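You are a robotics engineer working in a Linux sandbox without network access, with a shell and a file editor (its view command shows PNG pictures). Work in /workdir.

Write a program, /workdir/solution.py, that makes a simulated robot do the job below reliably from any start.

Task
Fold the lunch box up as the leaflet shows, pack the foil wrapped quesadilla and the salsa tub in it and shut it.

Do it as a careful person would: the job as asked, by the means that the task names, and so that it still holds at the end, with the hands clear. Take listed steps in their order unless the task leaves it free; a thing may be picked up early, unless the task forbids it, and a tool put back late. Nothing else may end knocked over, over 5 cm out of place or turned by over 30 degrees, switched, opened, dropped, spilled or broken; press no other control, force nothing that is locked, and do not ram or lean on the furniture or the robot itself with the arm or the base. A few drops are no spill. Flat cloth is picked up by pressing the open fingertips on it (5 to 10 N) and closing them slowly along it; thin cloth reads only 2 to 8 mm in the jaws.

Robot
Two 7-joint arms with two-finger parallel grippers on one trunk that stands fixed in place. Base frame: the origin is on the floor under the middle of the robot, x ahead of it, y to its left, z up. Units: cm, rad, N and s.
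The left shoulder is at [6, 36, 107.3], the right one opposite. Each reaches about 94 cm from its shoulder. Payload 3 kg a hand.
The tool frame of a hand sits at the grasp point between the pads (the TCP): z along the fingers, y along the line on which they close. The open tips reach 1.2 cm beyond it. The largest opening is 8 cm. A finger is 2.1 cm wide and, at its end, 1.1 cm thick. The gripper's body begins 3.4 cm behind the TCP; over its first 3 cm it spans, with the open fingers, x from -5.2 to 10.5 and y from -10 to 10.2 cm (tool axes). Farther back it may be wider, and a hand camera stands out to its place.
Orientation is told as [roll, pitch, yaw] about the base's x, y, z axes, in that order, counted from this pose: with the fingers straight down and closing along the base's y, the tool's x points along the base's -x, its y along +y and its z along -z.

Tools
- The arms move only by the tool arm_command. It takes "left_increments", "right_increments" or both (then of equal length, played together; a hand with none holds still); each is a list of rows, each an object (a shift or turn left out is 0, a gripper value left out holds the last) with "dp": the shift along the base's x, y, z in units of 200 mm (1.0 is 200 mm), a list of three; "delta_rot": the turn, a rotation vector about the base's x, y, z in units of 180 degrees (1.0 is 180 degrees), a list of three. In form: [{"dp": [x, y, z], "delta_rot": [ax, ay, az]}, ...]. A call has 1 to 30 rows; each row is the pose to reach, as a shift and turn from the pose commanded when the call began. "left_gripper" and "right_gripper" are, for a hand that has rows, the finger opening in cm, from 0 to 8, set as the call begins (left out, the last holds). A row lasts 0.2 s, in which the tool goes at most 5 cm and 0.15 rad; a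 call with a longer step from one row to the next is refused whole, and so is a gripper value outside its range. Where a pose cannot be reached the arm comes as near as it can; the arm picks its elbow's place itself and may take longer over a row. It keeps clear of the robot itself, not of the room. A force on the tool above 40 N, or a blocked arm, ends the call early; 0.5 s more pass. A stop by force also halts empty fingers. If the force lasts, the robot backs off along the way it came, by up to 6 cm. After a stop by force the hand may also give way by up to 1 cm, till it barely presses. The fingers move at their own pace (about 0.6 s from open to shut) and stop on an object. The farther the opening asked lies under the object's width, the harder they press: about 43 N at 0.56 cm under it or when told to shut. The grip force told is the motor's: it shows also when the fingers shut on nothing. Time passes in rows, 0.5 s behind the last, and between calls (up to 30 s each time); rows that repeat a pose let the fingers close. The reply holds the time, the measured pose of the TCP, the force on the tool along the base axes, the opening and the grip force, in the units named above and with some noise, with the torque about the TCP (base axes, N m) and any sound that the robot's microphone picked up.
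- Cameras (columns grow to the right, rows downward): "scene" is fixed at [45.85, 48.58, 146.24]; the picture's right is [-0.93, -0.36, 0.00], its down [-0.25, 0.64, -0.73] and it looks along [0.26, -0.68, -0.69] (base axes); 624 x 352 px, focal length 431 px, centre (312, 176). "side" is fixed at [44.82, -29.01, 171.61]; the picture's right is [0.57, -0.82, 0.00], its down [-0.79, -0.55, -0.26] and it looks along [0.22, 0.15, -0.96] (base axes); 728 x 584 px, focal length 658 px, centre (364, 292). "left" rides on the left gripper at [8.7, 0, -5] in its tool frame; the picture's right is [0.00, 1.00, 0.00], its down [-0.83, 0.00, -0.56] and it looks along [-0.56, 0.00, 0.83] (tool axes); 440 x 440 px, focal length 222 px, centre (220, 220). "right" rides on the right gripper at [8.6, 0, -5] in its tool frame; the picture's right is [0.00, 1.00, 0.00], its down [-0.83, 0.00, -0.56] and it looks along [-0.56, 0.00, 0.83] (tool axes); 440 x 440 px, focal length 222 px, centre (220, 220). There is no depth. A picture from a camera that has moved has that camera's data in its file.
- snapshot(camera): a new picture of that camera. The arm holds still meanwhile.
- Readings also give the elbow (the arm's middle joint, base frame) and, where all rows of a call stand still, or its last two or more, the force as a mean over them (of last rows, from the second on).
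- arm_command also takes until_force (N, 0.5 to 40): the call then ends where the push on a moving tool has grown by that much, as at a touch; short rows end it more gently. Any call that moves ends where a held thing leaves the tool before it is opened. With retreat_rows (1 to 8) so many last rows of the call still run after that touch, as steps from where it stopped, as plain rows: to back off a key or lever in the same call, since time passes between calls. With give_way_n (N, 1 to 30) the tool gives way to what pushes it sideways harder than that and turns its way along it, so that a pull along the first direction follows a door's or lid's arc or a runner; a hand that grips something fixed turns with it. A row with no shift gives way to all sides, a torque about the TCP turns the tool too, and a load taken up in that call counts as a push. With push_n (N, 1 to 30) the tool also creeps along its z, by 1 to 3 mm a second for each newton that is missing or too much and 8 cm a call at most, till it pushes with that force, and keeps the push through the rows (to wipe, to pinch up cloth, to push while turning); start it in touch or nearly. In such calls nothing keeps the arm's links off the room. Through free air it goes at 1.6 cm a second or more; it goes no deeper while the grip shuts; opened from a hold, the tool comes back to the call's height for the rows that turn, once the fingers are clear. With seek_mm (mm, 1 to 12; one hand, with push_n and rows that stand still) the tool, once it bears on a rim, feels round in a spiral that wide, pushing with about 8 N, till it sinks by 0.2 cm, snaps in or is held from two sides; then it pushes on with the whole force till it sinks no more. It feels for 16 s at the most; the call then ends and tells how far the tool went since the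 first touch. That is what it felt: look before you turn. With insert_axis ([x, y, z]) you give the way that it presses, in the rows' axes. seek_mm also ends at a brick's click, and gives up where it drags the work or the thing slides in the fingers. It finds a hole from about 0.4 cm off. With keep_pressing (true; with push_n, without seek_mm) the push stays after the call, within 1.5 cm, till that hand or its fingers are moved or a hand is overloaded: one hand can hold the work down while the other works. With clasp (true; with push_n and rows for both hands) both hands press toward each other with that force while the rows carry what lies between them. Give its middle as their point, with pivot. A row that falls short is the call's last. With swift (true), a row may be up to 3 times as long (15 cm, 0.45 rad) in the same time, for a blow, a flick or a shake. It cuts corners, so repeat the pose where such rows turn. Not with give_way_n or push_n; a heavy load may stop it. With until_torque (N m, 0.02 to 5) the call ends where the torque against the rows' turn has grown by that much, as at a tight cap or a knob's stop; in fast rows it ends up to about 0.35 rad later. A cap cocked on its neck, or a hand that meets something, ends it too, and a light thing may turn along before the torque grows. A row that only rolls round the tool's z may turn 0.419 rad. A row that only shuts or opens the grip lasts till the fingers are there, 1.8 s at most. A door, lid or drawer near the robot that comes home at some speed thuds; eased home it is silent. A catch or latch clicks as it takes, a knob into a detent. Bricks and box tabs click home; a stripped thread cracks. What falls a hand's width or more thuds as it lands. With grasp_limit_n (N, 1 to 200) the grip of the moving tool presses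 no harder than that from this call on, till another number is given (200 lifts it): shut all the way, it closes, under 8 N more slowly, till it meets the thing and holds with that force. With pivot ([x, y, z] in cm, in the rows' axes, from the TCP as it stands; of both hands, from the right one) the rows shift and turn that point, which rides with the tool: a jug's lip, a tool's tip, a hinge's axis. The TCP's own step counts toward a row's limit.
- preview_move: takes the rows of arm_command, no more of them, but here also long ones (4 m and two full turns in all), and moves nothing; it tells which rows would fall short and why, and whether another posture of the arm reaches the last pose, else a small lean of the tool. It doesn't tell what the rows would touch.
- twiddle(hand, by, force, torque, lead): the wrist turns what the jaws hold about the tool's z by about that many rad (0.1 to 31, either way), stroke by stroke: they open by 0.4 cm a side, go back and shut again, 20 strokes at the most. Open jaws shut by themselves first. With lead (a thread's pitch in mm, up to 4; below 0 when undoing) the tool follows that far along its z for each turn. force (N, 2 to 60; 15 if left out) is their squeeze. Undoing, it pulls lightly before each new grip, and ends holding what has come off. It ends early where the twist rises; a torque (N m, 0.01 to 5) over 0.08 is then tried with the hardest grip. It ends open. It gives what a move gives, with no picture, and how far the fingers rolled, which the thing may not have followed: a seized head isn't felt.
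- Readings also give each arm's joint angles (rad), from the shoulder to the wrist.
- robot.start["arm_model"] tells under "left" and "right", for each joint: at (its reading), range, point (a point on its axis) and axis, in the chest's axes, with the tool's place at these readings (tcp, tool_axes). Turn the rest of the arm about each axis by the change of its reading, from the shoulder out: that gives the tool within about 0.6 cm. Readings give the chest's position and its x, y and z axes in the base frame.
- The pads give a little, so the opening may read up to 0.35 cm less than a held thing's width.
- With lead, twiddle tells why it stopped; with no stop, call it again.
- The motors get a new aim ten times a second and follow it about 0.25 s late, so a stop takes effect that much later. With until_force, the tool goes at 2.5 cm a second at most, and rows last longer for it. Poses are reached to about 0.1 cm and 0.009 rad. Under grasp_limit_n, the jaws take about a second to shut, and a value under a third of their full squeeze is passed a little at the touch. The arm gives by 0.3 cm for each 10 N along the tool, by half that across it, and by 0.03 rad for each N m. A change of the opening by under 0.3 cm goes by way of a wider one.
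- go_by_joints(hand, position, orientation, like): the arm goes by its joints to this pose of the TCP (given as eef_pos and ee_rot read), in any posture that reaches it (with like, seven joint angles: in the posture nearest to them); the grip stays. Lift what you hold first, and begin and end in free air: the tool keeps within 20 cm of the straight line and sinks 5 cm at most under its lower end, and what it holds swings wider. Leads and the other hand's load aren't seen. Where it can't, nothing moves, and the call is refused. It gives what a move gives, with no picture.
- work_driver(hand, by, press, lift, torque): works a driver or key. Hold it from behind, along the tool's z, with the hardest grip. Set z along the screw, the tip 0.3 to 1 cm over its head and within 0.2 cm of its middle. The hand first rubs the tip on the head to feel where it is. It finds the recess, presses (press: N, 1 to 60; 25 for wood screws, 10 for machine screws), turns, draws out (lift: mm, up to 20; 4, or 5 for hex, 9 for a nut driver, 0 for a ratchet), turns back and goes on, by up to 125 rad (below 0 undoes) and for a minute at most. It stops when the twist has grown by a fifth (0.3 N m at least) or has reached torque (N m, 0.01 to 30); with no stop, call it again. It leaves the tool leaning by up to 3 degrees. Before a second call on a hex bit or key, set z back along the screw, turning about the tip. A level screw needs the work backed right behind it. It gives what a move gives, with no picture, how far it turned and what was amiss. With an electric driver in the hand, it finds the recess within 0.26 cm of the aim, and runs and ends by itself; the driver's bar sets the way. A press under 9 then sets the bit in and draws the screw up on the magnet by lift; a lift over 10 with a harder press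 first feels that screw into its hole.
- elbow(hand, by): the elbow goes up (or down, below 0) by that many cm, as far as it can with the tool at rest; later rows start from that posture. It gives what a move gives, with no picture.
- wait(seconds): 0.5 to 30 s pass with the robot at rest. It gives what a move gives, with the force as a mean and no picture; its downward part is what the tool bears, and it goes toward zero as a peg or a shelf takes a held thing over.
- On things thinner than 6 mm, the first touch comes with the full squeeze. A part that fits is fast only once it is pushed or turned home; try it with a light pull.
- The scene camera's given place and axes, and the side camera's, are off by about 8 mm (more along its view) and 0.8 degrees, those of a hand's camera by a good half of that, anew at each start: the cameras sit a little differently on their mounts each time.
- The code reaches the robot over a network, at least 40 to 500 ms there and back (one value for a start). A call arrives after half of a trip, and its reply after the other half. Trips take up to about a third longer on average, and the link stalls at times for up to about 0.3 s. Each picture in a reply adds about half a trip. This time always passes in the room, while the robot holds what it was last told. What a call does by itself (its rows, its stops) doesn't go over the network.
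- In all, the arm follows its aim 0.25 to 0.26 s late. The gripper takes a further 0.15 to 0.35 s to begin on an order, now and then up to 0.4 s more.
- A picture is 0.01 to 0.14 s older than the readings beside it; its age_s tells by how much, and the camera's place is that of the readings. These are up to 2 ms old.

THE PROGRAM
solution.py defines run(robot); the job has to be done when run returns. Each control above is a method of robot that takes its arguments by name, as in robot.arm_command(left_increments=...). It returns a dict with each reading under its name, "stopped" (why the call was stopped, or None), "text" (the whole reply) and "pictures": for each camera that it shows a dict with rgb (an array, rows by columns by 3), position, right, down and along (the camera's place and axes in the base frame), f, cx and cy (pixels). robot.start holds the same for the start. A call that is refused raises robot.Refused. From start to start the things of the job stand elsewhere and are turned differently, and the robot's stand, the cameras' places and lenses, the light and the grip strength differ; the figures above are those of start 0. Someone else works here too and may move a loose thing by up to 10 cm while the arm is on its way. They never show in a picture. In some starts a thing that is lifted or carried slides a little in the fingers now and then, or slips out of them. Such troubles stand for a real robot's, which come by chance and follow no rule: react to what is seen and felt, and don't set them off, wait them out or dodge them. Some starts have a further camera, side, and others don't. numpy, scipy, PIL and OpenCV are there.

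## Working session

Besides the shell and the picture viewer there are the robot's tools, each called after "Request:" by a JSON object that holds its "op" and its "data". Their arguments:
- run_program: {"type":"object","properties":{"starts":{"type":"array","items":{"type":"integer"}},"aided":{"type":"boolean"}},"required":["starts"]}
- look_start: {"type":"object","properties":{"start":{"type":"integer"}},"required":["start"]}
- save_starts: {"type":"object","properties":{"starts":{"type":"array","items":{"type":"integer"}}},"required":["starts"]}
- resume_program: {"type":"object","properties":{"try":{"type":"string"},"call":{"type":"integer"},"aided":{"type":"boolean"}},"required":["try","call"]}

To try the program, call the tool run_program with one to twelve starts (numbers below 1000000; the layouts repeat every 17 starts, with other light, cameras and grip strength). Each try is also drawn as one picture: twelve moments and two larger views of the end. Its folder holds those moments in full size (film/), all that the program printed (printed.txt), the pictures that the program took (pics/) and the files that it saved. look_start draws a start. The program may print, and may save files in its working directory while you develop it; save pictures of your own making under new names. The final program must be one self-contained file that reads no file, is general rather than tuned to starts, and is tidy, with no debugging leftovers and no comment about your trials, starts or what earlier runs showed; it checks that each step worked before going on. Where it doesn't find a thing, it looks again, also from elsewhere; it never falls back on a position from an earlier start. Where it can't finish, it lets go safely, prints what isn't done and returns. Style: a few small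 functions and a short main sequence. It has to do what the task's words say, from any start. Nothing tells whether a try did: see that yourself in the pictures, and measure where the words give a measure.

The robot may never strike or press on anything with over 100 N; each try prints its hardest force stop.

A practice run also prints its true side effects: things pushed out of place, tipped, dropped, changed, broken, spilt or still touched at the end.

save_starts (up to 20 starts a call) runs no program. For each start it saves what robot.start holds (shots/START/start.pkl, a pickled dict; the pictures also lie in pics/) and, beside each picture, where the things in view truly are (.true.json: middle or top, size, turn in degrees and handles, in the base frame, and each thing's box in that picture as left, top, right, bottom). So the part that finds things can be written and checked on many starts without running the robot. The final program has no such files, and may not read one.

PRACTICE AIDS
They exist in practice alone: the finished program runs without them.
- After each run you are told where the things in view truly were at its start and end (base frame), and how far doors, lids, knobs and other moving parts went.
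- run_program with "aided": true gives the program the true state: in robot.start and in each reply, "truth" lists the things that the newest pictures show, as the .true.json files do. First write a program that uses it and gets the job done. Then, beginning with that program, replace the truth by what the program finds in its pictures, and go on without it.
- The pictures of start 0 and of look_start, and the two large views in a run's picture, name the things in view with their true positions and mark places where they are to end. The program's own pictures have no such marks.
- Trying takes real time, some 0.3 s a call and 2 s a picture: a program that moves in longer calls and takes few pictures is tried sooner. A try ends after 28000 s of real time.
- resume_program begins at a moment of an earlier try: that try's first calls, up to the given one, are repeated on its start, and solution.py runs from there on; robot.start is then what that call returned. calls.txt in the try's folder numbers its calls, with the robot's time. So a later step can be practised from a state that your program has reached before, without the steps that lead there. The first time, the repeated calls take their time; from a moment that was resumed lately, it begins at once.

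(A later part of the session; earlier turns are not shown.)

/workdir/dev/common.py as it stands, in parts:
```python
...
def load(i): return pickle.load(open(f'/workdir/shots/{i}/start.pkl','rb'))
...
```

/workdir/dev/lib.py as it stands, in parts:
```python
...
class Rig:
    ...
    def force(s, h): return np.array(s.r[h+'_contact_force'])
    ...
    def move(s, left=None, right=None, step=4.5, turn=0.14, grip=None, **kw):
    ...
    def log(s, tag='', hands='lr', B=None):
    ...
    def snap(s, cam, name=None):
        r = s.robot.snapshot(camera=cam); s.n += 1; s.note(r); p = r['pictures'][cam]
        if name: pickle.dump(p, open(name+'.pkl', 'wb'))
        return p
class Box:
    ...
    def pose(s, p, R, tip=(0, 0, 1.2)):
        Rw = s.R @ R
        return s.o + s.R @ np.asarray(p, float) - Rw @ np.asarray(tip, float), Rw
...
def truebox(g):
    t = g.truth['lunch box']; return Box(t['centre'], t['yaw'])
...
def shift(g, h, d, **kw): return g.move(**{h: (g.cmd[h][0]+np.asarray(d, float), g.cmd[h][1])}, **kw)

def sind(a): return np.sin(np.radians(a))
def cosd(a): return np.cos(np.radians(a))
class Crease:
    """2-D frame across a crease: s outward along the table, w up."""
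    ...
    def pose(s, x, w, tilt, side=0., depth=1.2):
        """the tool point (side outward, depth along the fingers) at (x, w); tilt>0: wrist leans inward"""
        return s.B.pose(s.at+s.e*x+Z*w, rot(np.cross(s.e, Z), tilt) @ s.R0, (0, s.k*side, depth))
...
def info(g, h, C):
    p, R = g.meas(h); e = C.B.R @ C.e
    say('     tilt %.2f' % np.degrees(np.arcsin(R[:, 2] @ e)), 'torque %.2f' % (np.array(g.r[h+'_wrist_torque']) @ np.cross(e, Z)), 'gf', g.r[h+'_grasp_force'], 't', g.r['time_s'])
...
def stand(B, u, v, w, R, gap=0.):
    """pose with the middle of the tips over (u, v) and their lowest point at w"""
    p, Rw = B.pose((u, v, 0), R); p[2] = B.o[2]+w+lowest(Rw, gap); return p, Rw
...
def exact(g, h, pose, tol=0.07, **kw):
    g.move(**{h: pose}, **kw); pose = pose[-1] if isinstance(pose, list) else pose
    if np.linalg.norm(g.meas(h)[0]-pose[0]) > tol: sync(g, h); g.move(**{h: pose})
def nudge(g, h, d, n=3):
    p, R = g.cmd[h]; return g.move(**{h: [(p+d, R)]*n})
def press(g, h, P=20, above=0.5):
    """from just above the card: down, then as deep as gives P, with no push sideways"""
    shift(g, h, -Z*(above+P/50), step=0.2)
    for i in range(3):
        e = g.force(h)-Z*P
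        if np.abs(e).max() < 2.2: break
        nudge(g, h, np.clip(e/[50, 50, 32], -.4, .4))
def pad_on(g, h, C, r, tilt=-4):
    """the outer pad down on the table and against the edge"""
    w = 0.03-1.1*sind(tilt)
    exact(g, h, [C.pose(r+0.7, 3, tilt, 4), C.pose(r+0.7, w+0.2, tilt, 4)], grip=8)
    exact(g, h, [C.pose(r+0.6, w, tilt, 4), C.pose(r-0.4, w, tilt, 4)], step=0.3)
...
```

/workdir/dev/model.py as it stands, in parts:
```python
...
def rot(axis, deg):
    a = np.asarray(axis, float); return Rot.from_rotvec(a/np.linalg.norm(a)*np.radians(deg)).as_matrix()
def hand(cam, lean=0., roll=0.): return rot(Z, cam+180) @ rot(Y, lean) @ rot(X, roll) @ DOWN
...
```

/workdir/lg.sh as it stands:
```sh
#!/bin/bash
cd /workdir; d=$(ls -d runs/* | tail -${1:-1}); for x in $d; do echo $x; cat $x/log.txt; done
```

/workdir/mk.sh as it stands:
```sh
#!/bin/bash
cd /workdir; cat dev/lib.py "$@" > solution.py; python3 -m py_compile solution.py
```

View /workdir/start0/pics/000_side.png

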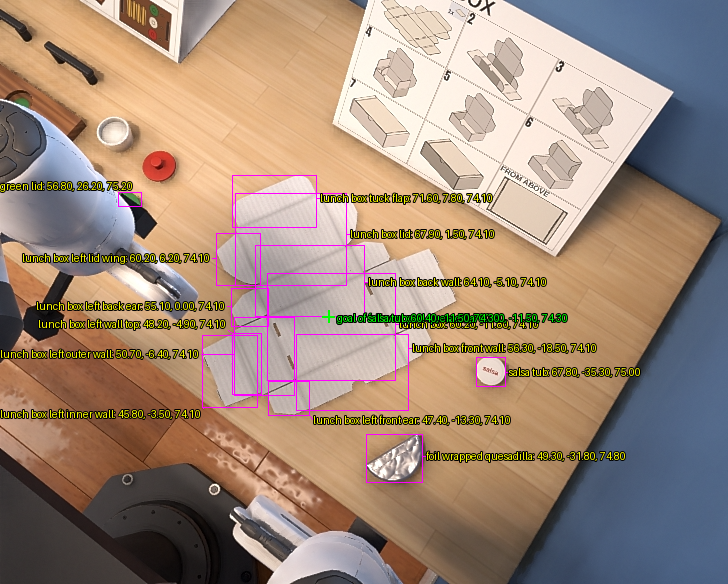

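```bash
cd /workdir; cat dev/model.py
cat > dev/s1.py <<'E'
def pry(g, h, C, r, N, angles, roll=lambda a: 0):
    e = C.B.R @ C.e; F = Z*2; T = np.array([0, C.k*4, 1.2])
    for i in range(4):
        nudge(g, h, -e*(6-F @ e)/30+Z*(F[2]-3)/40, 4); F = g.force(h)
        if F @ e > 4 and F[2] > 0.5: break
    g.log('bear', h[0], B=C.B); a0 = 0
    for a in angles:
        n = g.force(h) @ (e*cosd(a0)+Z*sind(a0))
        if n < 2: return False
        d = e*r*(cosd(a)-cosd(a0))+Z*r*(sind(a)-sind(a0))-(e*cosd(a)+Z*sind(a))*(N-n)/30
        p, R = g.cmd[h]; R1 = rot(np.cross(e, Z), roll(a)-roll(a0)) @ R
        g.move(**{h: [(p+R @ T+d-R1 @ T, R1)]*3}, step=0.6); g.log(f'up {a} n{n:.1f}', h[0], B=C.B); a0 = a
    return True
E
cat > dev/e11.py <<'E'
def run(robot):
    g = Rig(robot)
    h = 'right'; r = 15.47; H = hand(90, -22)
    B = truebox(g); C = Crease(B, (3.5, 5.27), (0, -1), 0)
    g.move(left=stand(B, 3.5, 8.8, 8, H), right=C.pose(r+0.7, 8, -4, 4), grip={'left': 0, 'right': 8})
    exact(g, 'left', stand(B, 3.5, 9.2, 0.8, H))
    pad_on(g, h, C, r); press(g, 'left', 25); g.log('held', B=B); g.snap('scene')
    pry(g, h, C, r, 8, (3, 7, 12, 18, 24, 30, 36, 42, 48)); g.log('end', B=B); g.snap('scene')
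    shift(g, h, -B.R[:, 1]*5+Z); g.log('free', B=B)
E
./mk.sh dev/drag.py dev/s1.py dev/e11.py
```

```text
import numpy as np, cv2, itertools
from scipy.spatial import ConvexHull
from scipy.spatial.transform import Rotation as Rot
np.set_printoptions(precision=2, suppress=True, linewidth=200)
DOWN = np.diag([-1., 1., -1.]); X, Y, Z = np.eye(3)
def rot(axis, deg):
    a = np.asarray(axis, float); return Rot.from_rotvec(a/np.linalg.norm(a)*np.radians(deg)).as_matrix()
def hand(cam, lean=0., roll=0.): return rot(Z, cam+180) @ rot(Y, lean) @ rot(X, roll) @ DOWN
class Hull:
    def __init__(s, name, P, raw=None):
        s.name = name
        if raw: s.V, s.E, s.S, s.edges = raw; return
        P = np.asarray(P, float); h = ConvexHull(P); s.V = P
        s.E = np.unique(h.equations.round(5), axis=0)
        ed = {}
        for t, eq in zip(h.simplices, h.equations):
            for a, b in itertools.combinations(sorted(t), 2): ed.setdefault((a, b), []).append(eq[:3])
        s.edges = [k for k, n in ed.items() if n[0] @ n[1] < 0.9999]
        s.S = np.vstack([np.linspace(P[a], P[b], int(np.linalg.norm(P[a]-P[b])/0.25)+2) for a, b in s.edges])
    def at(s, p, R):
        n = s.E[:, :3] @ R.T
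        return Hull(s.name, None, (s.V @ R.T+p, np.c_[n, s.E[:, 3]-n @ p], s.S @ R.T+p, s.edges))
    def sd(s, P): return (P @ s.E[:, :3].T+s.E[:, 3]).max(1)
def dist(a, b):
    if (np.maximum(a.V.min(0)-b.V.max(0), b.V.min(0)-a.V.max(0))).max() > 4: return 4.
    return min(a.sd(b.S).min(), b.sd(a.S).min())
def cub(x, y, z): return list(itertools.product(x, y, z))
def cyl(r, z0, z1, n=12): return [(r*np.cos(a), r*np.sin(a), z) for a in np.arange(n)*2*np.pi/n for z in (z0, z1)]
FING = [Hull('f+' if k > 0 else 'f-', cub((-1., 1.), (0, k*1.1), (1.2,))+cub((-1.05, 1.05), (0, k*2.5), (-2.2, -3.4))) for k in (1, -1)]
cam = np.array(cub((-1.3, 1.3), (-1.4, 1.4), (-2.8, 0))) @ rot(Y, -34).T+[8.7, 0, -5]
BODY = [Hull('body', cub((-2, 2), (-9.6, 9.6), (-3.4,))+cub((-2.2, 2.2), (-10.2, 10.2), (-4.5, -10.9))+cub((-3.1, 3.1), (-2, 2), (-9.5, -11))),
        Hull('bbox', cub((-5.2, -2.8), (-1.8, 1.8), (-4.3, -8.2))), Hull('cam', cam),
        Hull('stalk', cub((3,), (-.5, .5), (-9, -10))+cub((9,), (-.5, .5), (-6.7, -7.7))), Hull('l7', cyl(4.5, -11, -27))]
def hand_hulls(p, R, gap=0):
    return [FING[0].at(p+R[:, 1]*gap/2, R), FING[1].at(p-R[:, 1]*gap/2, R)]+[h.at(p, R) for h in BODY]
def at_tip(q, R, T=(0, 0, 1.2), gap=0): return hand_hulls(np.asarray(q, float)-R @ np.asarray(T, float), R, gap)
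def slab(name, poly): return Hull(name, [(u, v, w) for u, v in poly for w in (0, .3)])
def rect(u0, u1, v0, v1): return [(u0, v0), (u1, v0), (u1, v1), (u0, v1)]
HZ = 0.15
PAN = {'floor': (None, None, None, rect(-8.2, 8.2, -5.15, 5.15)),
       'FW': ('floor', (0, -5.27), -X, rect(-7.9, 7.9, -10.2, -5.4)), 'BW': ('floor', (0, 5.27), X, rect(-7.9, 7.9, 5.4, 10.2)),
       'LID': ('BW', (0, 10.31), X, rect(-7.1, 7.1, 10.45, 20.35)),
       'TF': ('LID', (0, 20.48), X, [(-6.7, 20.6), (6.7, 20.6), (6.7, 23), (6, 24.3), (4.6, 24.95), (-4.6, 24.95), (-6, 24.3), (-6.7, 23)])}
for S, k in (('L', -1), ('R', 1)):
    m = lambda P: [(k*u, v) for u, v in P]; ax = -k*Y
    ear = [(8.15, 5.55), (12.5, 5.55), (12.87, 5.95), (12.87, 8.55), (10.4, 10.05), (8.15, 10.2)]
    PAN[S+'OW'] = ('floor', (k*8.33, 0), ax, m(rect(8.45, 13.3, -5.4, 5.4)))
    PAN[S+'WT'] = (S+'OW', (k*13.42, 0), ax, m(rect(13.45, 14.1, -5.05, 5.05)))
    PAN[S+'IW'] = (S+'WT', (k*14.12, 0), ax, m([(14.25, -5.05), (19.06, -4.7), (19.06, 4.7), (14.25, 5.05)]))
    PAN[S+'FE'] = ('FW', (k*8., 0), ax, m([(u, -v) for u, v in ear])); PAN[S+'BE'] = ('BW', (k*8., 0), ax, m(ear))
    PAN[S+'LW'] = ('LID', (k*7.2, 0), ax, m([(7.35, 10.6), (8.6, 11), (10, 12.7), (11.35, 15), (11.35, 18.5), (7.35, 19.8)]))
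SL = {n: slab(n, p[3]) for n, p in PAN.items()}
def frames(ang):
    F = {}
    for n, (par, piv, ax, _) in PAN.items():
        if par is None: F[n] = (np.zeros(3), np.eye(3)); continue
        c = np.array([*piv, HZ]); R = rot(ax, ang.get(n, 0)); p0, R0 = F[par]
        F[n] = (p0+R0 @ (c-R @ c), R0 @ R)
    return F
def card(**ang): return [SL[n].at(*f) for n, f in frames(ang).items()]
def on(n, u, v, w=0., **ang):
    p, R = frames(ang)[n]; return p+R @ np.array([u, v, w])
def clear(A, B, lim=0.6, skip=()):
    return {f'{a.name}/{b.name}': round(float(d), 2) for a in A for b in B if a.name != b.name+'x' and (a.name, b.name) not in skip and (d := dist(a, b)) < lim}
def low(A, lim=0.6): return {h.name: round(float(h.V[:, 2].min()), 2) for h in A if h.V[:, 2].min() < lim}
def draw(groups, name='/tmp/m.png', views=((0, 0), (90, 0), (0, 90)), s=11, c=(0, 2, 8), size=480):
    ims = []
    for az, el in views:
        Rv = (rot(Z, az) @ rot(X, -el)).T; im = np.full((size, size, 3), 255, np.uint8)
        pr = lambda P: np.stack([size/2+s*((P-c) @ Rv.T)[..., 0], size/2-s*((P-c) @ Rv.T)[..., 2]], -1).round().astype(int)
        for G, col in zip(groups, [(0, 0, 0), (0, 0, 220), (220, 0, 0), (0, 150, 0)]):
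            for h in G:
                q = pr(h.V)
                for a, b in h.edges: cv2.line(im, tuple(map(int, q[a])), tuple(map(int, q[b])), col, 1, cv2.LINE_AA)
        ims.append(im)
    if name: cv2.imwrite(name, np.hstack(ims))
    return np.hstack(ims)
```

Request:
{"op": "resume_program", "data": {"try": "runs/033_start14", "call": 5, "aided": true}}

```text
start 14: the program ran to its end; ended at 37 s after 21 calls; force stops 0; side effects: lunch back is still touched; picture: runs/034_start14/film.png
truly, at the start (base frame, cm): lunch box middle [46.8, -7.0, 74.1], turned -74.0 degrees; foil wrapped quesadilla middle [40.9, -37.6, 74.8], turned -6.0 degrees; lunch box inside top [47.2, -6.9, 74.3], turned -74.0 degrees; salsa tub middle [51.3, -33.1, 75.0], turned -116.0 degrees; lunch box left wall top middle [43.0, 6.3, 74.1], turned to 0.0 degrees (shut 90.0, open 0.0); lunch box left outer wall middle [43.8, 3.5, 74.1], turned to -0.0 degrees (shut 90.0, open 0.0); lunch box left inner wall middle [42.2, 9.0, 74.1], turned to 0.0 degrees (shut 90.0, open 0.0); lunch box left front ear middle [36.6, 0.8, 74.1], turned to -0.0 degrees (shut 90.0, open 0.0); lunch box right inner wall middle [51.4, -22.9, 74.1], turned to 0.0 degrees (shut 90.0, open 0.0); lunch box left back ear middle [51.3, 5.0, 74.1], turned to 0.0 degrees (shut 90.0, open 0.0); lunch box right wall top middle [50.7, -20.2, 74.1], turned to 0.0 degrees (shut 90.0, open 0.0); lunch box right front ear middle [42.3, -19.0, 74.1], turned to -0.0 degrees (shut 90.0, open 0.0); lunch box front wall middle [39.4, -9.1, 74.1], turned to 0.0 degrees (shut 90.0, open 0.0); green lid middle [41.8, 21.2, 75.2], turned 90.0 degrees; lunch box right outer wall middle [49.9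, -17.4, 74.1], turned to -0.0 degrees (shut 90.0, open 0.0); lunch box back wall middle [54.3, -4.8, 74.1], turned to -0.0 degrees (shut 90.0, open 0.0)
truly, at the end (base frame, cm): lunch box middle [42.3, -9.1, 74.2], turned -74.0 degrees; foil wrapped quesadilla middle [40.9, -37.6, 74.8], turned -6.0 degrees; lunch box inside top [42.7, -8.9, 74.3], turned -74.0 degrees; salsa tub middle [51.3, -33.1, 75.0], turned -116.0 degrees; lunch box back wall middle [49.8, -6.9, 74.1], turned to 0.0 degrees (shut 90.0, open 0.0); lunch box right back ear middle [52.5, -16.8, 74.2], turned to 0.3 degrees (shut 90.0, open 0.0); lunch box lid middle [57.1, -4.7, 74.2], turned to 1.1 degrees (shut 90.0, open 0.0); lunch box right lid wing middle [59.7, -13.4, 74.2], turned to 0.6 degrees (shut 90.0, open 0.0); lunch box front wall middle [34.8, -11.2, 74.2], turned to -0.1 degrees (shut 90.0, open 0.0); lunch box right front ear middle [37.8, -21.1, 74.2], turned to 0.0 degrees (shut 90.0, open 0.0); lunch box right outer wall middle [45.4, -19.5, 74.2], turned to 0.0 degrees (shut 90.0, open 0.0); lunch box right wall top middle [46.2, -22.3, 74.2], turned to 0.5 degrees (shut 90.0, open 0.0); lunch box left back ear middle [46.8, 2.9, 74.2], turned to 0.1 degrees (shut 90.0, open 0.0); lunch box tuck flap middle [64.1, -2.7, 74.4], turned to -0.0 degrees (shut 90.0, open 0.0); lunch box left lid wing middle [54.7, 4.0, 74.2], turned to 0.1 degrees (shut 90.0, open 0.0); lunch box right inner wall middle [47.0, -25.0, 74.2], turned to -0.0 degrees (shut 90.0, open 0.0)
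truly, parts that move: lunch box left wall top turns from 90 (shut) to 0 (open) degrees: 0 at the start, 0 to 0.4 on the way, 0.4 at the end; lunch box left outer wall turns from 90 (shut) to 0 (open) degrees: -0 at the start, -0 to -0 on the way, -0 at the end; lunch box left inner wall turns from 90 (shut) to 0 (open) degrees: 0 at the start, 0 to 0 on the way, -0 at the end; lunch box left front ear turns from 90 (shut) to 0 (open) degrees: -0 at the start, -0 to 0.1 on the way, 0.1 at the end; lunch box right inner wall turns from 90 (shut) to 0 (open) degrees: 0 at the start, 0 to 0 on the way, -0 at the end; lunch box left back ear turns from 90 (shut) to 0 (open) degrees: 0 at the start, 0 to 0.1 on the way, 0.1 at the end; lunch box right wall top turns from 90 (shut) to 0 (open) degrees: 0 at the start, 0 to 0.5 on the way, 0.5 at the end; lunch box right front ear turns from 90 (shut) to 0 (open) degrees: -0 at the start, -0 to -0 on the way, 0 at the end
```

```bash
cd /workdir; ./lg.sh
```

```text
runs/034_start14
[11] held: l[3.49 9.78 1.75] F[-1.5 -0.7 20.5] g0.00 e[0.26 0.19 1.19] 0.5d r[3.51 -5.95 1.62] F[-0.8 0.0 0.3] g7.97 |  @42.2,-9.1,-74
[14] bear: r[3.50 -5.85 1.53] F[-0.5 -4.7 1.1] g8.00 e[0.00 -0.23 0.02] 0.4d |  @42.2,-9.1,-74
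[15] up 3 n4.7: r[3.52 -5.79 2.23] F[0.6 -5.9 0.2] g8.00 e[0.02 -0.30 -0.09] 0.3d | BW=2 @42.2,-9.1,-74 tilt3
[16] up 7 n5.9: r[3.51 -5.67 3.21] F[-0.7 -10.5 0.9] g8.00 e[0.01 -0.34 -0.17] 0.6d | BW=6 FW=1 @42.3,-9.1,-74 tilt6
[17] up 12 n10.5: r[3.47 -5.49 4.59] F[1.1 -5.3 -0.8] g8.00 e[-0.03 -0.30 -0.14] 0.3d | BW=10 FW=3 LID=1 @42.4,-9.0,-74 tilt10
[18] up 18 n5.0: r[3.52 -5.09 6.18] F[-1.7 -7.7 0.3] g8.00 e[0.02 -0.41 -0.09] 0.4d | BW=14 FW=6 LID=2 RLW=1 @42.5,-9.0,-74 tilt15
[19] up 24 n7.4: r[3.54 -4.18 7.63] F[0.3 -0.4 0.4] g7.98 e[0.04 -0.10 -0.14] 0.1d | LID=1 RLW=1 @42.3,-9.1,-74
[19] end: l[3.50 9.85 1.76] F[-0.4 0.8 21.0] g0.00 e[0.27 0.26 1.20] 0.5d r[3.54 -4.18 7.63] F[0.3 -0.4 0.4] g7.98 e[0.04 -0.10 -0.14] 0.1d | LID=1 RLW=1 @42.3,-9.1,-74
[21] free: l[3.50 9.85 1.76] F[1.0 0.9 20.0] g0.00 e[0.27 0.26 1.20] 0.5d r[3.48 -9.09 8.67] F[-0.5 0.1 -0.5] g7.98 | LID=1 RLW=1 @42.3,-9.1,-74
```

```bash
cd /workdir; cat > dev/e11.py <<'E'
def run(robot):
    g = Rig(robot)
    h = 'right'; r = 15.47; H = hand(90, -22); G = 6.4; t = -5
    B = truebox(g); C = Crease(B, (3.5, 5.27), (0, -1), 0); w = 0.03-1.1*sind(t)
    g.move(left=stand(B, 3.5, 8.8, 8, H), right=C.pose(r+0.7, 8, t, G/2), grip={'left': 0, 'right': G})
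    exact(g, 'left', stand(B, 3.5, 8.8, 0.8, H))
    exact(g, h, [C.pose(r+0.7, 3, t, G/2), C.pose(r+0.7, w+0.2, t, G/2)], grasp_limit_n=5)
    exact(g, h, [C.pose(r+0.6, w, t, G/2), C.pose(r-0.3, w, t, G/2)], step=0.3)
    press(g, 'left', 28); g.log('held', B=B)
    e = B.R @ C.e; F = Z*2
    for i in range(4):
        nudge(g, h, -e*0.2+Z*(F[2]-3)/40, 3); F = g.force(h); g.log('in', 'r', B=B); info(g, h, C)
    a0 = 0
    for a in (4, 10, 17, 24, 31, 38):
        p, R = g.cmd[h]
        g.move(**{h: [(p+e*r*(cosd(b)-cosd(a0))+Z*r*(sind(b)-sind(a0)), R) for b in np.linspace(a0, a, 4)[1:]]}); g.log(f'up {a}', h[0], B=C.B); a0 = a
    g.log('end', B=B)
    shift(g, h, -B.R[:, 1]*5+Z); g.log('free', B=B)
E
./mk.sh dev/drag.py dev/s1.py dev/e11.py
```

```text
(no output)
```

Request:
{"op": "resume_program", "data": {"try": "runs/033_start14", "call": 5, "aided": true}}

```text
start 14: the program ran to its end; ended at 37 s after 22 calls; force stops 0; side effects: lunch back is still touched; picture: runs/035_start14/film.png
truly, at the start (base frame, cm): lunch box middle [46.8, -7.0, 74.1], turned -74.0 degrees; foil wrapped quesadilla middle [40.9, -37.6, 74.8], turned -6.0 degrees; lunch box inside top [47.2, -6.9, 74.3], turned -74.0 degrees; salsa tub middle [51.3, -33.1, 75.0], turned -116.0 degrees; lunch box left wall top middle [43.0, 6.3, 74.1], turned to 0.0 degrees (shut 90.0, open 0.0); lunch box left outer wall middle [43.8, 3.5, 74.1], turned to -0.0 degrees (shut 90.0, open 0.0); lunch box left inner wall middle [42.2, 9.0, 74.1], turned to 0.0 degrees (shut 90.0, open 0.0); lunch box left front ear middle [36.6, 0.8, 74.1], turned to -0.0 degrees (shut 90.0, open 0.0); lunch box right inner wall middle [51.4, -22.9, 74.1], turned to 0.0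 degrees (shut 90.0, open 0.0); lunch box left back ear middle [51.3, 5.0, 74.1], turned to 0.0 degrees (shut 90.0, open 0.0); lunch box right wall top middle [50.7, -20.2, 74.1], turned to 0.0 degrees (shut 90.0, open 0.0); lunch box right front ear middle [42.3, -19.0, 74.1], turned to -0.0 degrees (shut 90.0, open 0.0); lunch box front wall middle [39.4, -9.1, 74.1], turned to 0.0 degrees (shut 90.0, open 0.0); green lid middle [41.8, 21.2, 75.2], turned 90.0 degrees; lunch box right outer wall middle [49.9, -17.4, 74.1], turned to -0.0 degrees (shut 90.0, open 0.0); lunch box back wall middle [54.3, -4.8, 74.1], turned to -0.0 degrees (shut 90.0, open 0.0)
truly, at the end (base frame, cm): lunch box middle [42.3, -9.1, 74.2], turned -73.0 degrees; foil wrapped quesadilla middle [40.9, -37.6, 74.8], turned -6.0 degrees; lunch box inside top [42.7, -9.0, 74.3], turned -73.0 degrees; salsa tub middle [51.3, -33.1, 75.0], turned -116.0 degrees; lunch box back wall middle [49.8, -6.9, 74.1], turned to 0.1 degrees (shut 90.0, open 0.0); lunch box right back ear middle [52.6, -16.8, 74.2], turned to 0.3 degrees (shut 90.0, open 0.0); lunch box lid middle [57.1, -4.7, 74.2], turned to 0.5 degrees (shut 90.0, open 0.0); lunch box right lid wing middle [59.8, -13.4, 74.2], turned to 0.6 degrees (shut 90.0, open 0.0); lunch box front wall middle [34.9, -11.3, 74.2], turned to -0.3 degrees (shut 90.0, open 0.0); lunch box right outer wall middle [45.4, -19.6, 74.2], turned to 0.4 degrees (shut 90.0, open 0.0); lunch box right front ear middle [37.9, -21.1, 74.2], turned to 0.0 degrees (shut 90.0, open 0.0); lunch box right wall top middle [46.2, -22.3, 74.2], turned to 0.5 degrees (shut 90.0, open 0.0); lunch box left back ear middle [46.8, 2.9, 74.2], turned to 0.1 degrees (shut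 90.0, open 0.0); lunch box left lid wing middle [54.7, 4.0, 74.2], turned to 0.1 degrees (shut 90.0, open 0.0); lunch box tuck flap middle [64.1, -2.7, 74.2], turned to -0.0 degrees (shut 90.0, open 0.0); lunch box right inner wall middle [47.0, -25.0, 74.2], turned to -0.0 degrees (shut 90.0, open 0.0)
truly, parts that move: lunch box left wall top turns from 90 (shut) to 0 (open) degrees: 0 at the start, 0 to 0.4 on the way, 0.4 at the end; lunch box left outer wall turns from 90 (shut) to 0 (open) degrees: -0 at the start, -0 to -0 on the way, -0 at the end; lunch box left inner wall turns from 90 (shut) to 0 (open) degrees: 0 at the start, 0 to 0 on the way, -0 at the end; lunch box left front ear turns from 90 (shut) to 0 (open) degrees: -0 at the start, -0 to 0.1 on the way, 0.1 at the end; lunch box right inner wall turns from 90 (shut) to 0 (open) degrees: 0 at the start, 0 to 0 on the way, -0 at the end; lunch box left back ear turns from 90 (shut) to 0 (open) degrees: 0 at the start, 0 to 0.1 on the way, 0.1 at the end; lunch box right wall top turns from 90 (shut) to 0 (open) degrees: 0 at the start, 0 to 0.5 on the way, 0.5 at the end; lunch box right front ear turns from 90 (shut) to 0 (open) degrees: -0 at the start, -0 to -0 on the way, 0 at the end
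```

```bash
cd /workdir; ./lg.sh
```

```text
runs/035_start14
[11] held: l[3.48 9.32 1.71] F[-3.7 -2.0 25.4] g0.00 e[0.21 0.15 1.33] 0.4d r[3.43 -6.87 1.70] F[-0.2 -0.1 -0.5] g6.41 |  @42.2,-9.1,-74
[12] in: r[3.46 -6.74 1.62] F[-0.2 -2.0 -0.7] g6.42 |  @42.2,-9.1,-74
     tilt -5.10 torque 0.04 gf 0.7 t 25.8
[13] in: r[3.47 -6.70 1.60] F[-0.6 -5.7 0.5] g6.47 e[-0.03 -0.28 0.12] 0.2d |  @42.2,-9.1,-74
     tilt -4.93 torque 0.08 gf 2.7 t 27.1
[14] in: r[3.46 -6.67 1.55] F[-0.4 -5.8 4.3] g6.48 e[-0.04 -0.46 0.13] 0.3d |  @42.2,-9.1,-74
     tilt -4.70 torque 0.26 gf 3.2 t 28.3
[15] in: r[3.46 -6.62 1.53] F[-0.6 -12.1 3.3] g6.55 e[-0.04 -0.60 0.08] 0.7d |  @42.2,-9.1,-74
     tilt -4.41 torque 0.38 gf 5.5 t 29.6
[16] up 4: r[3.46 -6.50 2.50] F[0.5 -10.5 -0.2] g6.54 e[-0.04 -0.52 -0.03] 0.4d | BW=3 @42.3,-9.1,-74 tilt3
[17] up 10: r[3.50 -6.29 4.18] F[-1.9 -8.3 1.4] g6.53 e[0.00 -0.51 0.04] 0.4d | BW=8 FW=3 @42.4,-9.1,-74 tilt9
[18] up 17: r[3.52 -5.83 5.92] F[-3.2 -11.2 2.1] g6.56 e[0.02 -0.49 -0.06] 0.5d | BW=14 FW=7 RLW=1 @42.5,-9.1,-74 tilt14
[19] up 24: r[3.45 -4.77 7.83] F[0.1 0.2 0.2] g6.39 | RLW=1 @42.3,-9.1,-73
   NOTE right hand out of reach, approached as far as the arm can: row 1 (row 1: the arm would meet the other arm; short by 0.3 cm and 0.0 rad)
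   short by [-0.85 -0.19 -1.29]
[20] up 31: r[3.45 -4.67 8.13] F[-0.5 -0.1 -0.3] g6.39 | RLW=1 @42.3,-9.1,-73
   NOTE right hand out of reach, approached as far as the arm can: row 1 (row 1: the arm would meet the other arm; short by 0.7 cm and 0.0 rad)
   short by [-1.02 -0.29 -1.55]
[21] up 38: r[3.45 -4.66 8.14] F[0.0 -0.6 0.4] g6.39 | RLW=1 @42.3,-9.1,-73
[21] end: l[3.51 9.50 1.74] F[-1.5 1.3 24.0] g0.00 e[0.24 0.33 1.36] 0.6d r[3.45 -4.66 8.14] F[0.0 -0.6 0.4] g6.39 | RLW=1 @42.3,-9.1,-73
[22] free: l[3.52 9.50 1.74] F[-2.4 2.8 25.0] g0.00 e[0.25 0.33 1.36] 0.6d r[3.48 -9.74 9.15] F[-0.0 -0.7 0.0] g6.39 | RLW=1 @42.3,-9.1,-73
```

```bash
cd /workdir; cat > dev/e11.py <<'E'
def attempt(g, t, N, stages, roll):
    h = 'right'; r = 15.47; G = 6.4
    B = truebox(g); C = Crease(B, (3.5, 5.27), (0, -1), 0); w = 0.03-1.1*sind(t)
    exact(g, h, [C.pose(r+1.2, 6, t, G/2), C.pose(r+0.7, 3, t, G/2), C.pose(r+0.7, w+0.2, t, G/2)], grasp_limit_n=N/2, grip=G)
    exact(g, h, [C.pose(r+0.6, w, t, G/2), C.pose(r+0.1, w, t, G/2)], step=0.3)
    e = B.R @ C.e; F = Z*2; T = np.array([0, C.k*G/2, 1.2])
    for i in range(5):
        nudge(g, h, -e*(N-F @ e)/35+Z*(F[2]-3)/40, 3); F = g.force(h)
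        if F @ e > N-2 and F[2] > 1.5: break
    g.log('in', 'r', B=B)
    a0 = 0
    for st in stages:
        p, R = g.cmd[h]; path = []
        for a in st:
            R1 = rot(np.cross(e, Z), roll(a)-roll(a0)) @ R
            path.append((p+R @ T+e*r*(cosd(a)-cosd(a0))+Z*r*(sind(a)-sind(a0))-R1 @ T, R1))
        g.move(**{h: path}); g.log(f'up {a}', h[0], B=C.B); a0 = a
    shift(g, h, -B.R[:, 1]*5+Z); g.log('free', B=B)
def run(robot):
    g = Rig(robot); H = hand(90, -22); B = truebox(g)
    g.move(left=stand(B, 3.5, 8.8, 8, H), right=B.pose((3.5, -8, 8), hand(0)), grip={'left': 0, 'right': 8})
    exact(g, 'left', stand(B, 3.5, 8.8, 0.8, H)); press(g, 'left', 28)
    attempt(g, -4, 8, [(3, 8, 14, 20, 26)], lambda a: 0)
    attempt(g, -4, 8, [(3, 6, 9), (12, 15), (18, 21), (24, 27), (30, 34)], lambda a: -min(a*2, 30))
E
./mk.sh dev/drag.py dev/s1.py dev/e11.py
```

```text
(no output)
```

Request:
{"op": "resume_program", "data": {"try": "runs/033_start14", "call": 5, "aided": true}}

```text
start 14: the program ran to its end; ended at 45 s after 26 calls; force stops 0; side effects: lunch back is still touched; picture: runs/036_start14/film.png
truly, at the start (base frame, cm): lunch box middle [46.8, -7.0, 74.1], turned -74.0 degrees; foil wrapped quesadilla middle [40.9, -37.6, 74.8], turned -6.0 degrees; lunch box inside top [47.2, -6.9, 74.3], turned -74.0 degrees; salsa tub middle [51.3, -33.1, 75.0], turned -116.0 degrees; lunch box left wall top middle [43.0, 6.3, 74.1], turned to 0.0 degrees (shut 90.0, open 0.0); lunch box left outer wall middle [43.8, 3.5, 74.1], turned to -0.0 degrees (shut 90.0, open 0.0); lunch box left inner wall middle [42.2, 9.0, 74.1], turned to 0.0 degrees (shut 90.0, open 0.0); lunch box left front ear middle [36.6, 0.8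, 74.1], turned to -0.0 degrees (shut 90.0, open 0.0); lunch box right inner wall middle [51.4, -22.9, 74.1], turned to 0.0 degrees (shut 90.0, open 0.0); lunch box left back ear middle [51.3, 5.0, 74.1], turned to 0.0 degrees (shut 90.0, open 0.0); lunch box right wall top middle [50.7, -20.2, 74.1], turned to 0.0 degrees (shut 90.0, open 0.0); lunch box right front ear middle [42.3, -19.0, 74.1], turned to -0.0 degrees (shut 90.0, open 0.0); lunch box front wall middle [39.4, -9.1, 74.1], turned to 0.0 degrees (shut 90.0, open 0.0); green lid middle [41.8, 21.2, 75.2], turned 90.0 degrees; lunch box right outer wall middle [49.9, -17.4, 74.1], turned to -0.0 degrees (shut 90.0, open 0.0); lunch box back wall middle [54.3, -4.8, 74.1], turned to -0.0 degrees (shut 90.0, open 0.0)
truly, at the end (base frame, cm): lunch box middle [41.8, -9.3, 74.6], turned -75.0 degrees; foil wrapped quesadilla middle [40.9, -37.6, 74.8], turned -6.0 degrees; lunch box inside top [42.2, -9.1, 74.7], turned -75.0 degrees; salsa tub middle [51.3, -33.1, 75.0], turned -116.0 degrees; lunch box back wall middle [49.3, -7.2, 74.1], turned to 4.9 degrees (shut 90.0, open 0.0); lunch box lid middle [56.6, -5.2, 74.3], turned to 1.5 degrees (shut 90.0, open 0.0); lunch box right back ear middle [51.9, -17.1, 74.2], turned to 0.5 degrees (shut 90.0, open 0.0); lunch box right lid wing middle [59.1, -13.8, 74.3], turned to 1.0 degrees (shut 90.0, open 0.0); lunch box front wall middle [34.3, -11.3, 75.3], turned to 0.6 degrees (shut 90.0, open 0.0); lunch box right outer wall middle [44.7, -19.8, 74.6], turned to 0.5 degrees (shut 90.0, open 0.0); lunch box right front ear middle [37.1, -21.2, 75.3], turned to 0.0 degrees (shut 90.0, open 0.0); lunch box left back ear middle [46.4, 2.7, 74.2],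 turned to 0.1 degrees (shut 90.0, open 0.0); lunch box tuck flap middle [63.6, -3.2, 74.4], turned to -0.0 degrees (shut 90.0, open 0.0); lunch box left lid wing middle [54.3, 3.6, 74.3], turned to 0.3 degrees (shut 90.0, open 0.0); lunch box right wall top middle [45.4, -22.5, 74.7], turned to 0.5 degrees (shut 90.0, open 0.0); lunch box right inner wall middle [46.2, -25.3, 74.7], turned to -0.0 degrees (shut 90.0, open 0.0)
truly, parts that move: lunch box left wall top turns from 90 (shut) to 0 (open) degrees: 0 at the start, 0 to 0.4 on the way, 0.4 at the end; lunch box left outer wall turns from 90 (shut) to 0 (open) degrees: -0 at the start, -0 to -0 on the way, -0 at the end; lunch box left inner wall turns from 90 (shut) to 0 (open) degrees: 0 at the start, 0 to 0 on the way, -0 at the end; lunch box left front ear turns from 90 (shut) to 0 (open) degrees: -0 at the start, -0 to 0.1 on the way, 0.1 at the end; lunch box right inner wall turns from 90 (shut) to 0 (open) degrees: 0 at the start, 0 to 0 on the way, -0 at the end; lunch box left back ear turns from 90 (shut) to 0 (open) degrees: 0 at the start, 0 to 0.1 on the way, 0.1 at the end; lunch box right wall top turns from 90 (shut) to 0 (open) degrees: 0 at the start, 0 to 0.5 on the way, 0.5 at the end; lunch box right front ear turns from 90 (shut) to 0 (open) degrees: -0 at the start, -0 to -0 on the way, 0 at the end
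```

```bash
cd /workdir; ./lg.sh
```

```text
runs/036_start14
[12] in: r[3.48 -7.10 1.48] F[1.0 -7.4 6.2] g6.57 |  @41.7,-9.3,-74
[13] up 26: r[3.37 -5.16 8.28] F[-0.4 0.6 -0.6] g6.48 e[-0.13 0.24 -0.00] 0.1d | BW=3 LID=1 RLW=1 @41.7,-9.2,-75 tilt3
[14] free: l[3.39 9.29 1.73] F[-2.2 0.1 25.1] g0.00 e[0.24 0.15 1.29] 0.7d r[3.41 -10.29 9.32] F[-0.2 0.6 -0.3] g6.48 | BW=3 LID=1 RLW=1 @41.7,-9.2,-75 tilt3
[20] in: r[3.51 -7.04 1.46] F[2.0 -7.2 1.9] g6.54 e[0.01 -0.17 0.00] 0.8d | BW=1 FW=1 LID=1 RLW=1 @41.7,-9.2,-75 tilt1
[21] up 9: r[3.54 -7.41 4.85] F[1.9 -4.5 0.5] g6.54 e[0.04 -0.15 0.08] 0.7d | BW=9 FW=1 LID=1 RLW=1 @41.8,-9.2,-75 tilt9
   NOTE right hand out of reach, approached as far as the arm can: row 1 (row 1: joint 6 at its end (1 is at the shoulder); short by 0.3 cm and 0.035 rad)
   short by [ 0.04  0.   -1.21]
[22] up 15: r[3.51 -7.42 5.62] F[-0.8 -7.1 0.9] g6.53 | BW=12 FW=1 LID=1 RLW=1 @41.9,-9.2,-75 tilt12
[23] up 21: r[3.56 -7.01 7.07] F[1.9 -3.1 0.6] g6.52 | BW=16 FW=3 LID=1 RLW=1 @42.0,-9.2,-75 tilt17
[24] up 27: r[3.57 -6.34 8.63] F[-0.6 -4.0 0.2] g6.51 | BW=21 FW=4 LID=2 RLW=1 @42.2,-9.1,-75 tilt23
[25] up 34: r[3.58 -5.41 10.20] F[0.4 -4.0 -0.8] g6.51 | BW=24 FW=5 LID=5 RLW=1 @42.4,-9.1,-75 tilt29
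[26] free: l[3.35 9.35 1.75] F[-1.0 0.7 24.3] g0.00 e[0.27 0.19 1.31] 0.8d r[3.46 -10.03 11.26] F[-0.8 -1.1 -0.4] g6.47 e[-0.05 0.28 -0.01] 0.5d | BW=5 FW=1 LID=2 RLW=1 @41.8,-9.3,-75 tilt5
```

```bash
cd /workdir; python3 - <<'E'
s=open('dev/e11.py').read()
s=s[:s.index("    attempt(g, -4, 8, [(3, 8")]
s+='''    attempt(g, -4, 9, [(3, 8, 13)]+[(13,)*15]*4, lambda a: 0)
    attempt(g, -4, 9, [(3, 6, 9), (12, 15), (18, 21), (24, 27), (30, 34)], lambda a: -min(a*1.5, 18))
'''
open('dev/e11.py','w').write(s)
E
./mk.sh dev/drag.py dev/s1.py dev/e11.py
```

```text
(no output)
```

Request:
{"op": "resume_program", "data": {"try": "runs/033_start14", "call": 5, "aided": true}}

```text
start 14: the program ran to its end; ended at 63 s after 33 calls; force stops 1, the hardest at 40 N; side effects: lunch back is still touched; picture: runs/037_start14/film.png
truly, at the start (base frame, cm): lunch box middle [46.8, -7.0, 74.1], turned -74.0 degrees; foil wrapped quesadilla middle [40.9, -37.6, 74.8], turned -6.0 degrees; lunch box inside top [47.2, -6.9, 74.3], turned -74.0 degrees; salsa tub middle [51.3, -33.1, 75.0], turned -116.0 degrees; lunch box left wall top middle [43.0, 6.3, 74.1], turned to 0.0 degrees (shut 90.0, open 0.0); lunch box left outer wall middle [43.8, 3.5, 74.1], turned to -0.0 degrees (shut 90.0, open 0.0); lunch box left inner wall middle [42.2, 9.0, 74.1], turned to 0.0 degrees (shut 90.0, open 0.0); lunch box left front ear middle [36.6, 0.8, 74.1], turned to -0.0 degrees (shut 90.0, open 0.0); lunch box right inner wall middle [51.4, -22.9, 74.1], turned to 0.0 degrees (shut 90.0, open 0.0); lunch box left back ear middle [51.3, 5.0, 74.1], turned to 0.0 degrees (shut 90.0, open 0.0); lunch box right wall top middle [50.7, -20.2, 74.1],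 turned to 0.0 degrees (shut 90.0, open 0.0); lunch box right front ear middle [42.3, -19.0, 74.1], turned to -0.0 degrees (shut 90.0, open 0.0); lunch box front wall middle [39.4, -9.1, 74.1], turned to 0.0 degrees (shut 90.0, open 0.0); green lid middle [41.8, 21.2, 75.2], turned 90.0 degrees; lunch box right outer wall middle [49.9, -17.4, 74.1], turned to -0.0 degrees (shut 90.0, open 0.0); lunch box back wall middle [54.3, -4.8, 74.1], turned to -0.0 degrees (shut 90.0, open 0.0)
truly, at the end (base frame, cm): lunch box middle [42.6, -9.1, 74.2], turned -74.0 degrees; foil wrapped quesadilla middle [40.9, -37.6, 74.8], turned -6.0 degrees; lunch box inside top [43.0, -9.0, 74.3], turned -74.0 degrees; salsa tub middle [51.3, -33.1, 75.0], turned -116.0 degrees; lunch box back wall middle [50.1, -7.0, 74.1], turned to -0.0 degrees (shut 90.0, open 0.0); lunch box right back ear middle [52.8, -16.9, 74.2], turned to 0.4 degrees (shut 90.0, open 0.0); lunch box lid middle [57.4, -4.9, 74.2], turned to 0.2 degrees (shut 90.0, open 0.0); lunch box right lid wing middle [60.0, -13.5, 74.2], turned to 0.7 degrees (shut 90.0, open 0.0); lunch box right outer wall middle [45.6, -19.6, 74.2], turned to 0.2 degrees (shut 90.0, open 0.0); lunch box front wall middle [35.1, -11.3, 74.2], turned to 0.2 degrees (shut 90.0, open 0.0); lunch box right front ear middle [38.0, -21.1, 74.2], turned to 0.0 degrees (shut 90.0, open 0.0); lunch box right wall top middle [46.4, -22.4, 74.2], turned to 0.5 degrees (shut 90.0, open 0.0); lunch box left back ear middle [47.1, 2.8, 74.2], turned to 0.1 degrees (shut 90.0, open 0.0); lunch box left lid wing middle [55.0, 3.8, 74.2], turned to 0.1 degrees (shut 90.0, open 0.0); lunch box tuck flap middle [64.4, -2.9, 74.2], turned to -0.0 degrees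 (shut 90.0, open 0.0); lunch box right inner wall middle [47.2, -25.1, 74.2], turned to -0.0 degrees (shut 90.0, open 0.0)
truly, parts that move: lunch box left wall top turns from 90 (shut) to 0 (open) degrees: 0 at the start, 0 to 0.4 on the way, 0.4 at the end; lunch box left outer wall turns from 90 (shut) to 0 (open) degrees: -0 at the start, -0 to -0 on the way, -0 at the end; lunch box left inner wall turns from 90 (shut) to 0 (open) degrees: 0 at the start, 0 to 0 on the way, -0 at the end; lunch box left front ear turns from 90 (shut) to 0 (open) degrees: -0 at the start, -0 to 0.1 on the way, 0.1 at the end; lunch box right inner wall turns from 90 (shut) to 0 (open) degrees: 0 at the start, 0 to 0 on the way, -0 at the end; lunch box left back ear turns from 90 (shut) to 0 (open) degrees: 0 at the start, 0 to 0.1 on the way, 0.1 at the end; lunch box right wall top turns from 90 (shut) to 0 (open) degrees: 0 at the start, 0 to 0.5 on the way, 0.5 at the end; lunch box right front ear turns from 90 (shut) to 0 (open) degrees: -0 at the start, -0 to -0 on the way, 0 at the end
```

```bash
cd /workdir; ./lg.sh
```

```text
runs/037_start14
[13] in: r[3.48 -7.07 1.45] F[-2.5 -7.8 3.3] g6.59 e[-0.02 -0.33 -0.07] 0.7d |  @41.8,-9.3,-74
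[14] up 13: r[3.42 -6.72 4.77] F[1.2 -5.6 0.7] g6.56 e[-0.08 -0.38 -0.23] 0.6d | BW=10 FW=3 LID=1 RLW=1 @41.9,-9.3,-74 tilt11
[15] up 13: r[3.42 -6.71 4.79] F[0.8 -6.0 -0.2] g6.55 e[-0.08 -0.37 -0.21] 0.6d | BW=10 FW=3 LID=1 RLW=1 @41.9,-9.3,-74 tilt11
[16] up 13: r[3.42 -6.70 4.79] F[1.1 -5.0 0.8] g6.55 e[-0.08 -0.36 -0.21] 0.6d | BW=10 FW=3 LID=1 RLW=1 @41.9,-9.3,-74 tilt11
[17] up 13: r[3.42 -6.70 4.80] F[1.4 -4.5 -0.5] g6.55 e[-0.08 -0.36 -0.20] 0.6d | BW=10 FW=3 LID=1 RLW=1 @41.9,-9.3,-74 tilt11
[18] up 13: r[3.42 -6.70 4.80] F[1.2 -4.5 0.7] g6.55 e[-0.08 -0.36 -0.20] 0.6d | BW=10 FW=3 LID=1 RLW=1 @41.9,-9.3,-74 tilt11
[19] free: l[3.43 9.41 1.75] F[0.5 0.3 23.3] g0.00 e[0.25 0.27 1.27] 0.6d r[3.30 -11.45 5.90] F[-0.2 0.1 0.1] g6.45 e[-0.20 -0.11 -0.10] 0.4d | FW=1 LID=1 RLW=1 @41.8,-9.3,-74
   STOP stopped in row 3 (right hand): the force on the tool passed its limit at 40 N (t
[27] in: r[3.45 -6.45 1.47] F[0.4 -3.0 1.9] g6.49 e[-0.05 -0.16 0.04] 0.3d | RLW=1 @42.5,-9.1,-74
[28] up 9: r[3.40 -6.61 4.70] F[-0.3 0.2 0.3] g6.47 e[-0.10 -0.10 0.16] 0.4d | RLW=1 @42.5,-9.1,-74
[29] up 15: r[3.52 -6.48 6.41] F[-0.4 0.0 -1.1] g6.47 e[0.02 -0.13 0.09] 0.1d | RLW=1 @42.6,-9.1,-74
[30] up 21: r[3.43 -5.88 7.87] F[-0.5 -0.5 0.2] g6.47 | RLW=1 @42.6,-9.1,-74
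[31] up 27: r[3.44 -5.37 9.28] F[-0.7 -0.2 -0.4] g6.47 e[-0.06 -0.18 -0.06] 0.1d | RLW=1 @42.6,-9.1,-74
   NOTE right hand out of reach, approached as far as the arm can: row 2 (row 2: the arm would meet the other arm; short by 0.6 cm and 0.0 rad)
   short by [-0.45 -0.11 -0.41]
[32] up 34: r[3.48 -4.69 10.56] F[0.7 0.5 -0.7] g6.47 | RLW=1 @42.6,-9.1,-74
[33] free: l[3.40 9.32 1.80] F[-0.7 0.4 2.3] g0.00 r[3.67 -9.47 11.60] F[0.8 0.2 -0.1] g6.47 e[0.19 0.22 0.04] 0.1d | RLW=1 @42.6,-9.1,-74
```

```bash
cd /workdir; cat dev/common.py; python3 - <<'E'
import pickle, numpy as np
np.set_printoptions(precision=3, suppress=True, linewidth=200)
s=pickle.load(open('shots/14/start.pkl','rb'))
print([k for k in s])
m=s['arm_model']
for k,v in m['right'].items(): print(k, v)
print(m.keys())
print(s['text'][:900])
E
```

```text
import pickle,json,glob,numpy as np,cv2
from PIL import Image
def load(i): return pickle.load(open(f'/workdir/shots/{i}/start.pkl','rb'))
def truth(i):
    d={}
    for f in glob.glob(f'/workdir/shots/{i}/pics/*.true.json'):
        for t in json.load(open(f))['things']: d[t['name']]=t
    return d
def proj(p,P):
    d=np.asarray(P,float)-p['position']
    z=d@p['along']
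    return np.stack([p['cx']+p['f']*(d@p['right'])/z,p['cy']+p['f']*(d@p['down'])/z],-1)
def ortho(p,x0,x1,y0,y1,s,z=74.0):
    # image: up = +x, left = +y
    xs=np.arange(x1,x0,-1/s); ys=np.arange(y1,y0,-1/s)
    X,Y=np.meshgrid(xs,ys,indexing='ij')
    uv=proj(p,np.stack([X,Y,np.full_like(X,z)],-1)).astype(np.float32)
    return cv2.remap(p['rgb'],uv[...,0]-.5,uv[...,1]-.5,cv2.INTER_LINEAR)
['stopped', 'text', 'time_s', 'left_eef_pos', 'left_ee_rot', 'left_contact_force', 'left_wrist_torque', 'left_finger_gap', 'left_grasp_force', 'left_joint angles', 'left_elbow', 'right_eef_pos', 'right_ee_rot', 'right_contact_force', 'right_wrist_torque', 'right_finger_gap', 'right_grasp_force', 'right_joint angles', 'right_elbow', 'chest position', 'chest axes', 'pictures', 'arm_model']
at [-0.11903, -0.42534, 0.02478, 2.63649, 0.01274, 0.93044, -0.10472]
range [[-2.86234, 2.86234], [-1.72788, 1.72788], [-2.86234, 2.86234], [0.10472, 3.03687], [-2.86234, 2.86234], [-0.57596, 3.12414], [-3.64774, 2.07694]]
point [[6.0, -36.0, 0.0], [6.0, -36.0, 0.0], [-6.95, -34.45, 28.78], [0.54, -35.14, 32.19], [36.07, -38.75, 15.86], [36.07, -38.75, 15.86], [44.83, -39.66, 5.16]]
axis [[0.0, 0.0, 1.0], [0.1188, 0.9929, 0.0], [-0.4097, 0.049, 0.9109], [0.0964, 0.9953, -0.0102], [0.7975, -0.0834, -0.5975], [0.104, 0.9946, 0.0], [0.0, 0.0, -1.0]]
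slides [False, False, False, False, False, False, False]
tcp [44.83, -39.66, -4.84]
tool_axes [[-1.0, -0.0005, 0.0], [-0.0005, 1.0, 0.0], [0.0, 0.0, -1.0]]
dict_keys(['left', 'right'])
time_s: 0.0
left_eef_pos: [40.76, 4.86, 106.45]
left_ee_rot: [0.0, 0.0, 0.0]
left_contact_force: [-0.2, 0.3, -0.3]
left_wrist_torque: [0.02, -0.03, 0.04]
left_finger_gap: 8.03
left_grasp_force: 0.1
left_joint angles: [-0.134, -0.344, 0.815, 2.339, 0.284, 1.061, 0.508]
left_elbow: [1.51, 29.26, 139.06]
right_eef_pos: [44.84, -39.64, 102.44]
right_ee_rot: [0.0, 0.0, 0.0]
right_contact_force: [-0.3, 0.0, -0.1]
right_wrist_torque: [-0.01, -0.01, 0.03]
right_finger_gap: 8.0
right_grasp_force: 0.1
right_joint angles: [-0.119, -0.426, 0.024, 2.637, 0.012, 0.93, -0.105]
right_elbow: [0.67, -34.96, 139.49]
chest position: [0.02, -0.0, 107.31]
chest axes: [[1.0, 0.0004, 0.0], [-0.0004, 1.0, 0.0], [0.0, 0.0, 1.0]]
```

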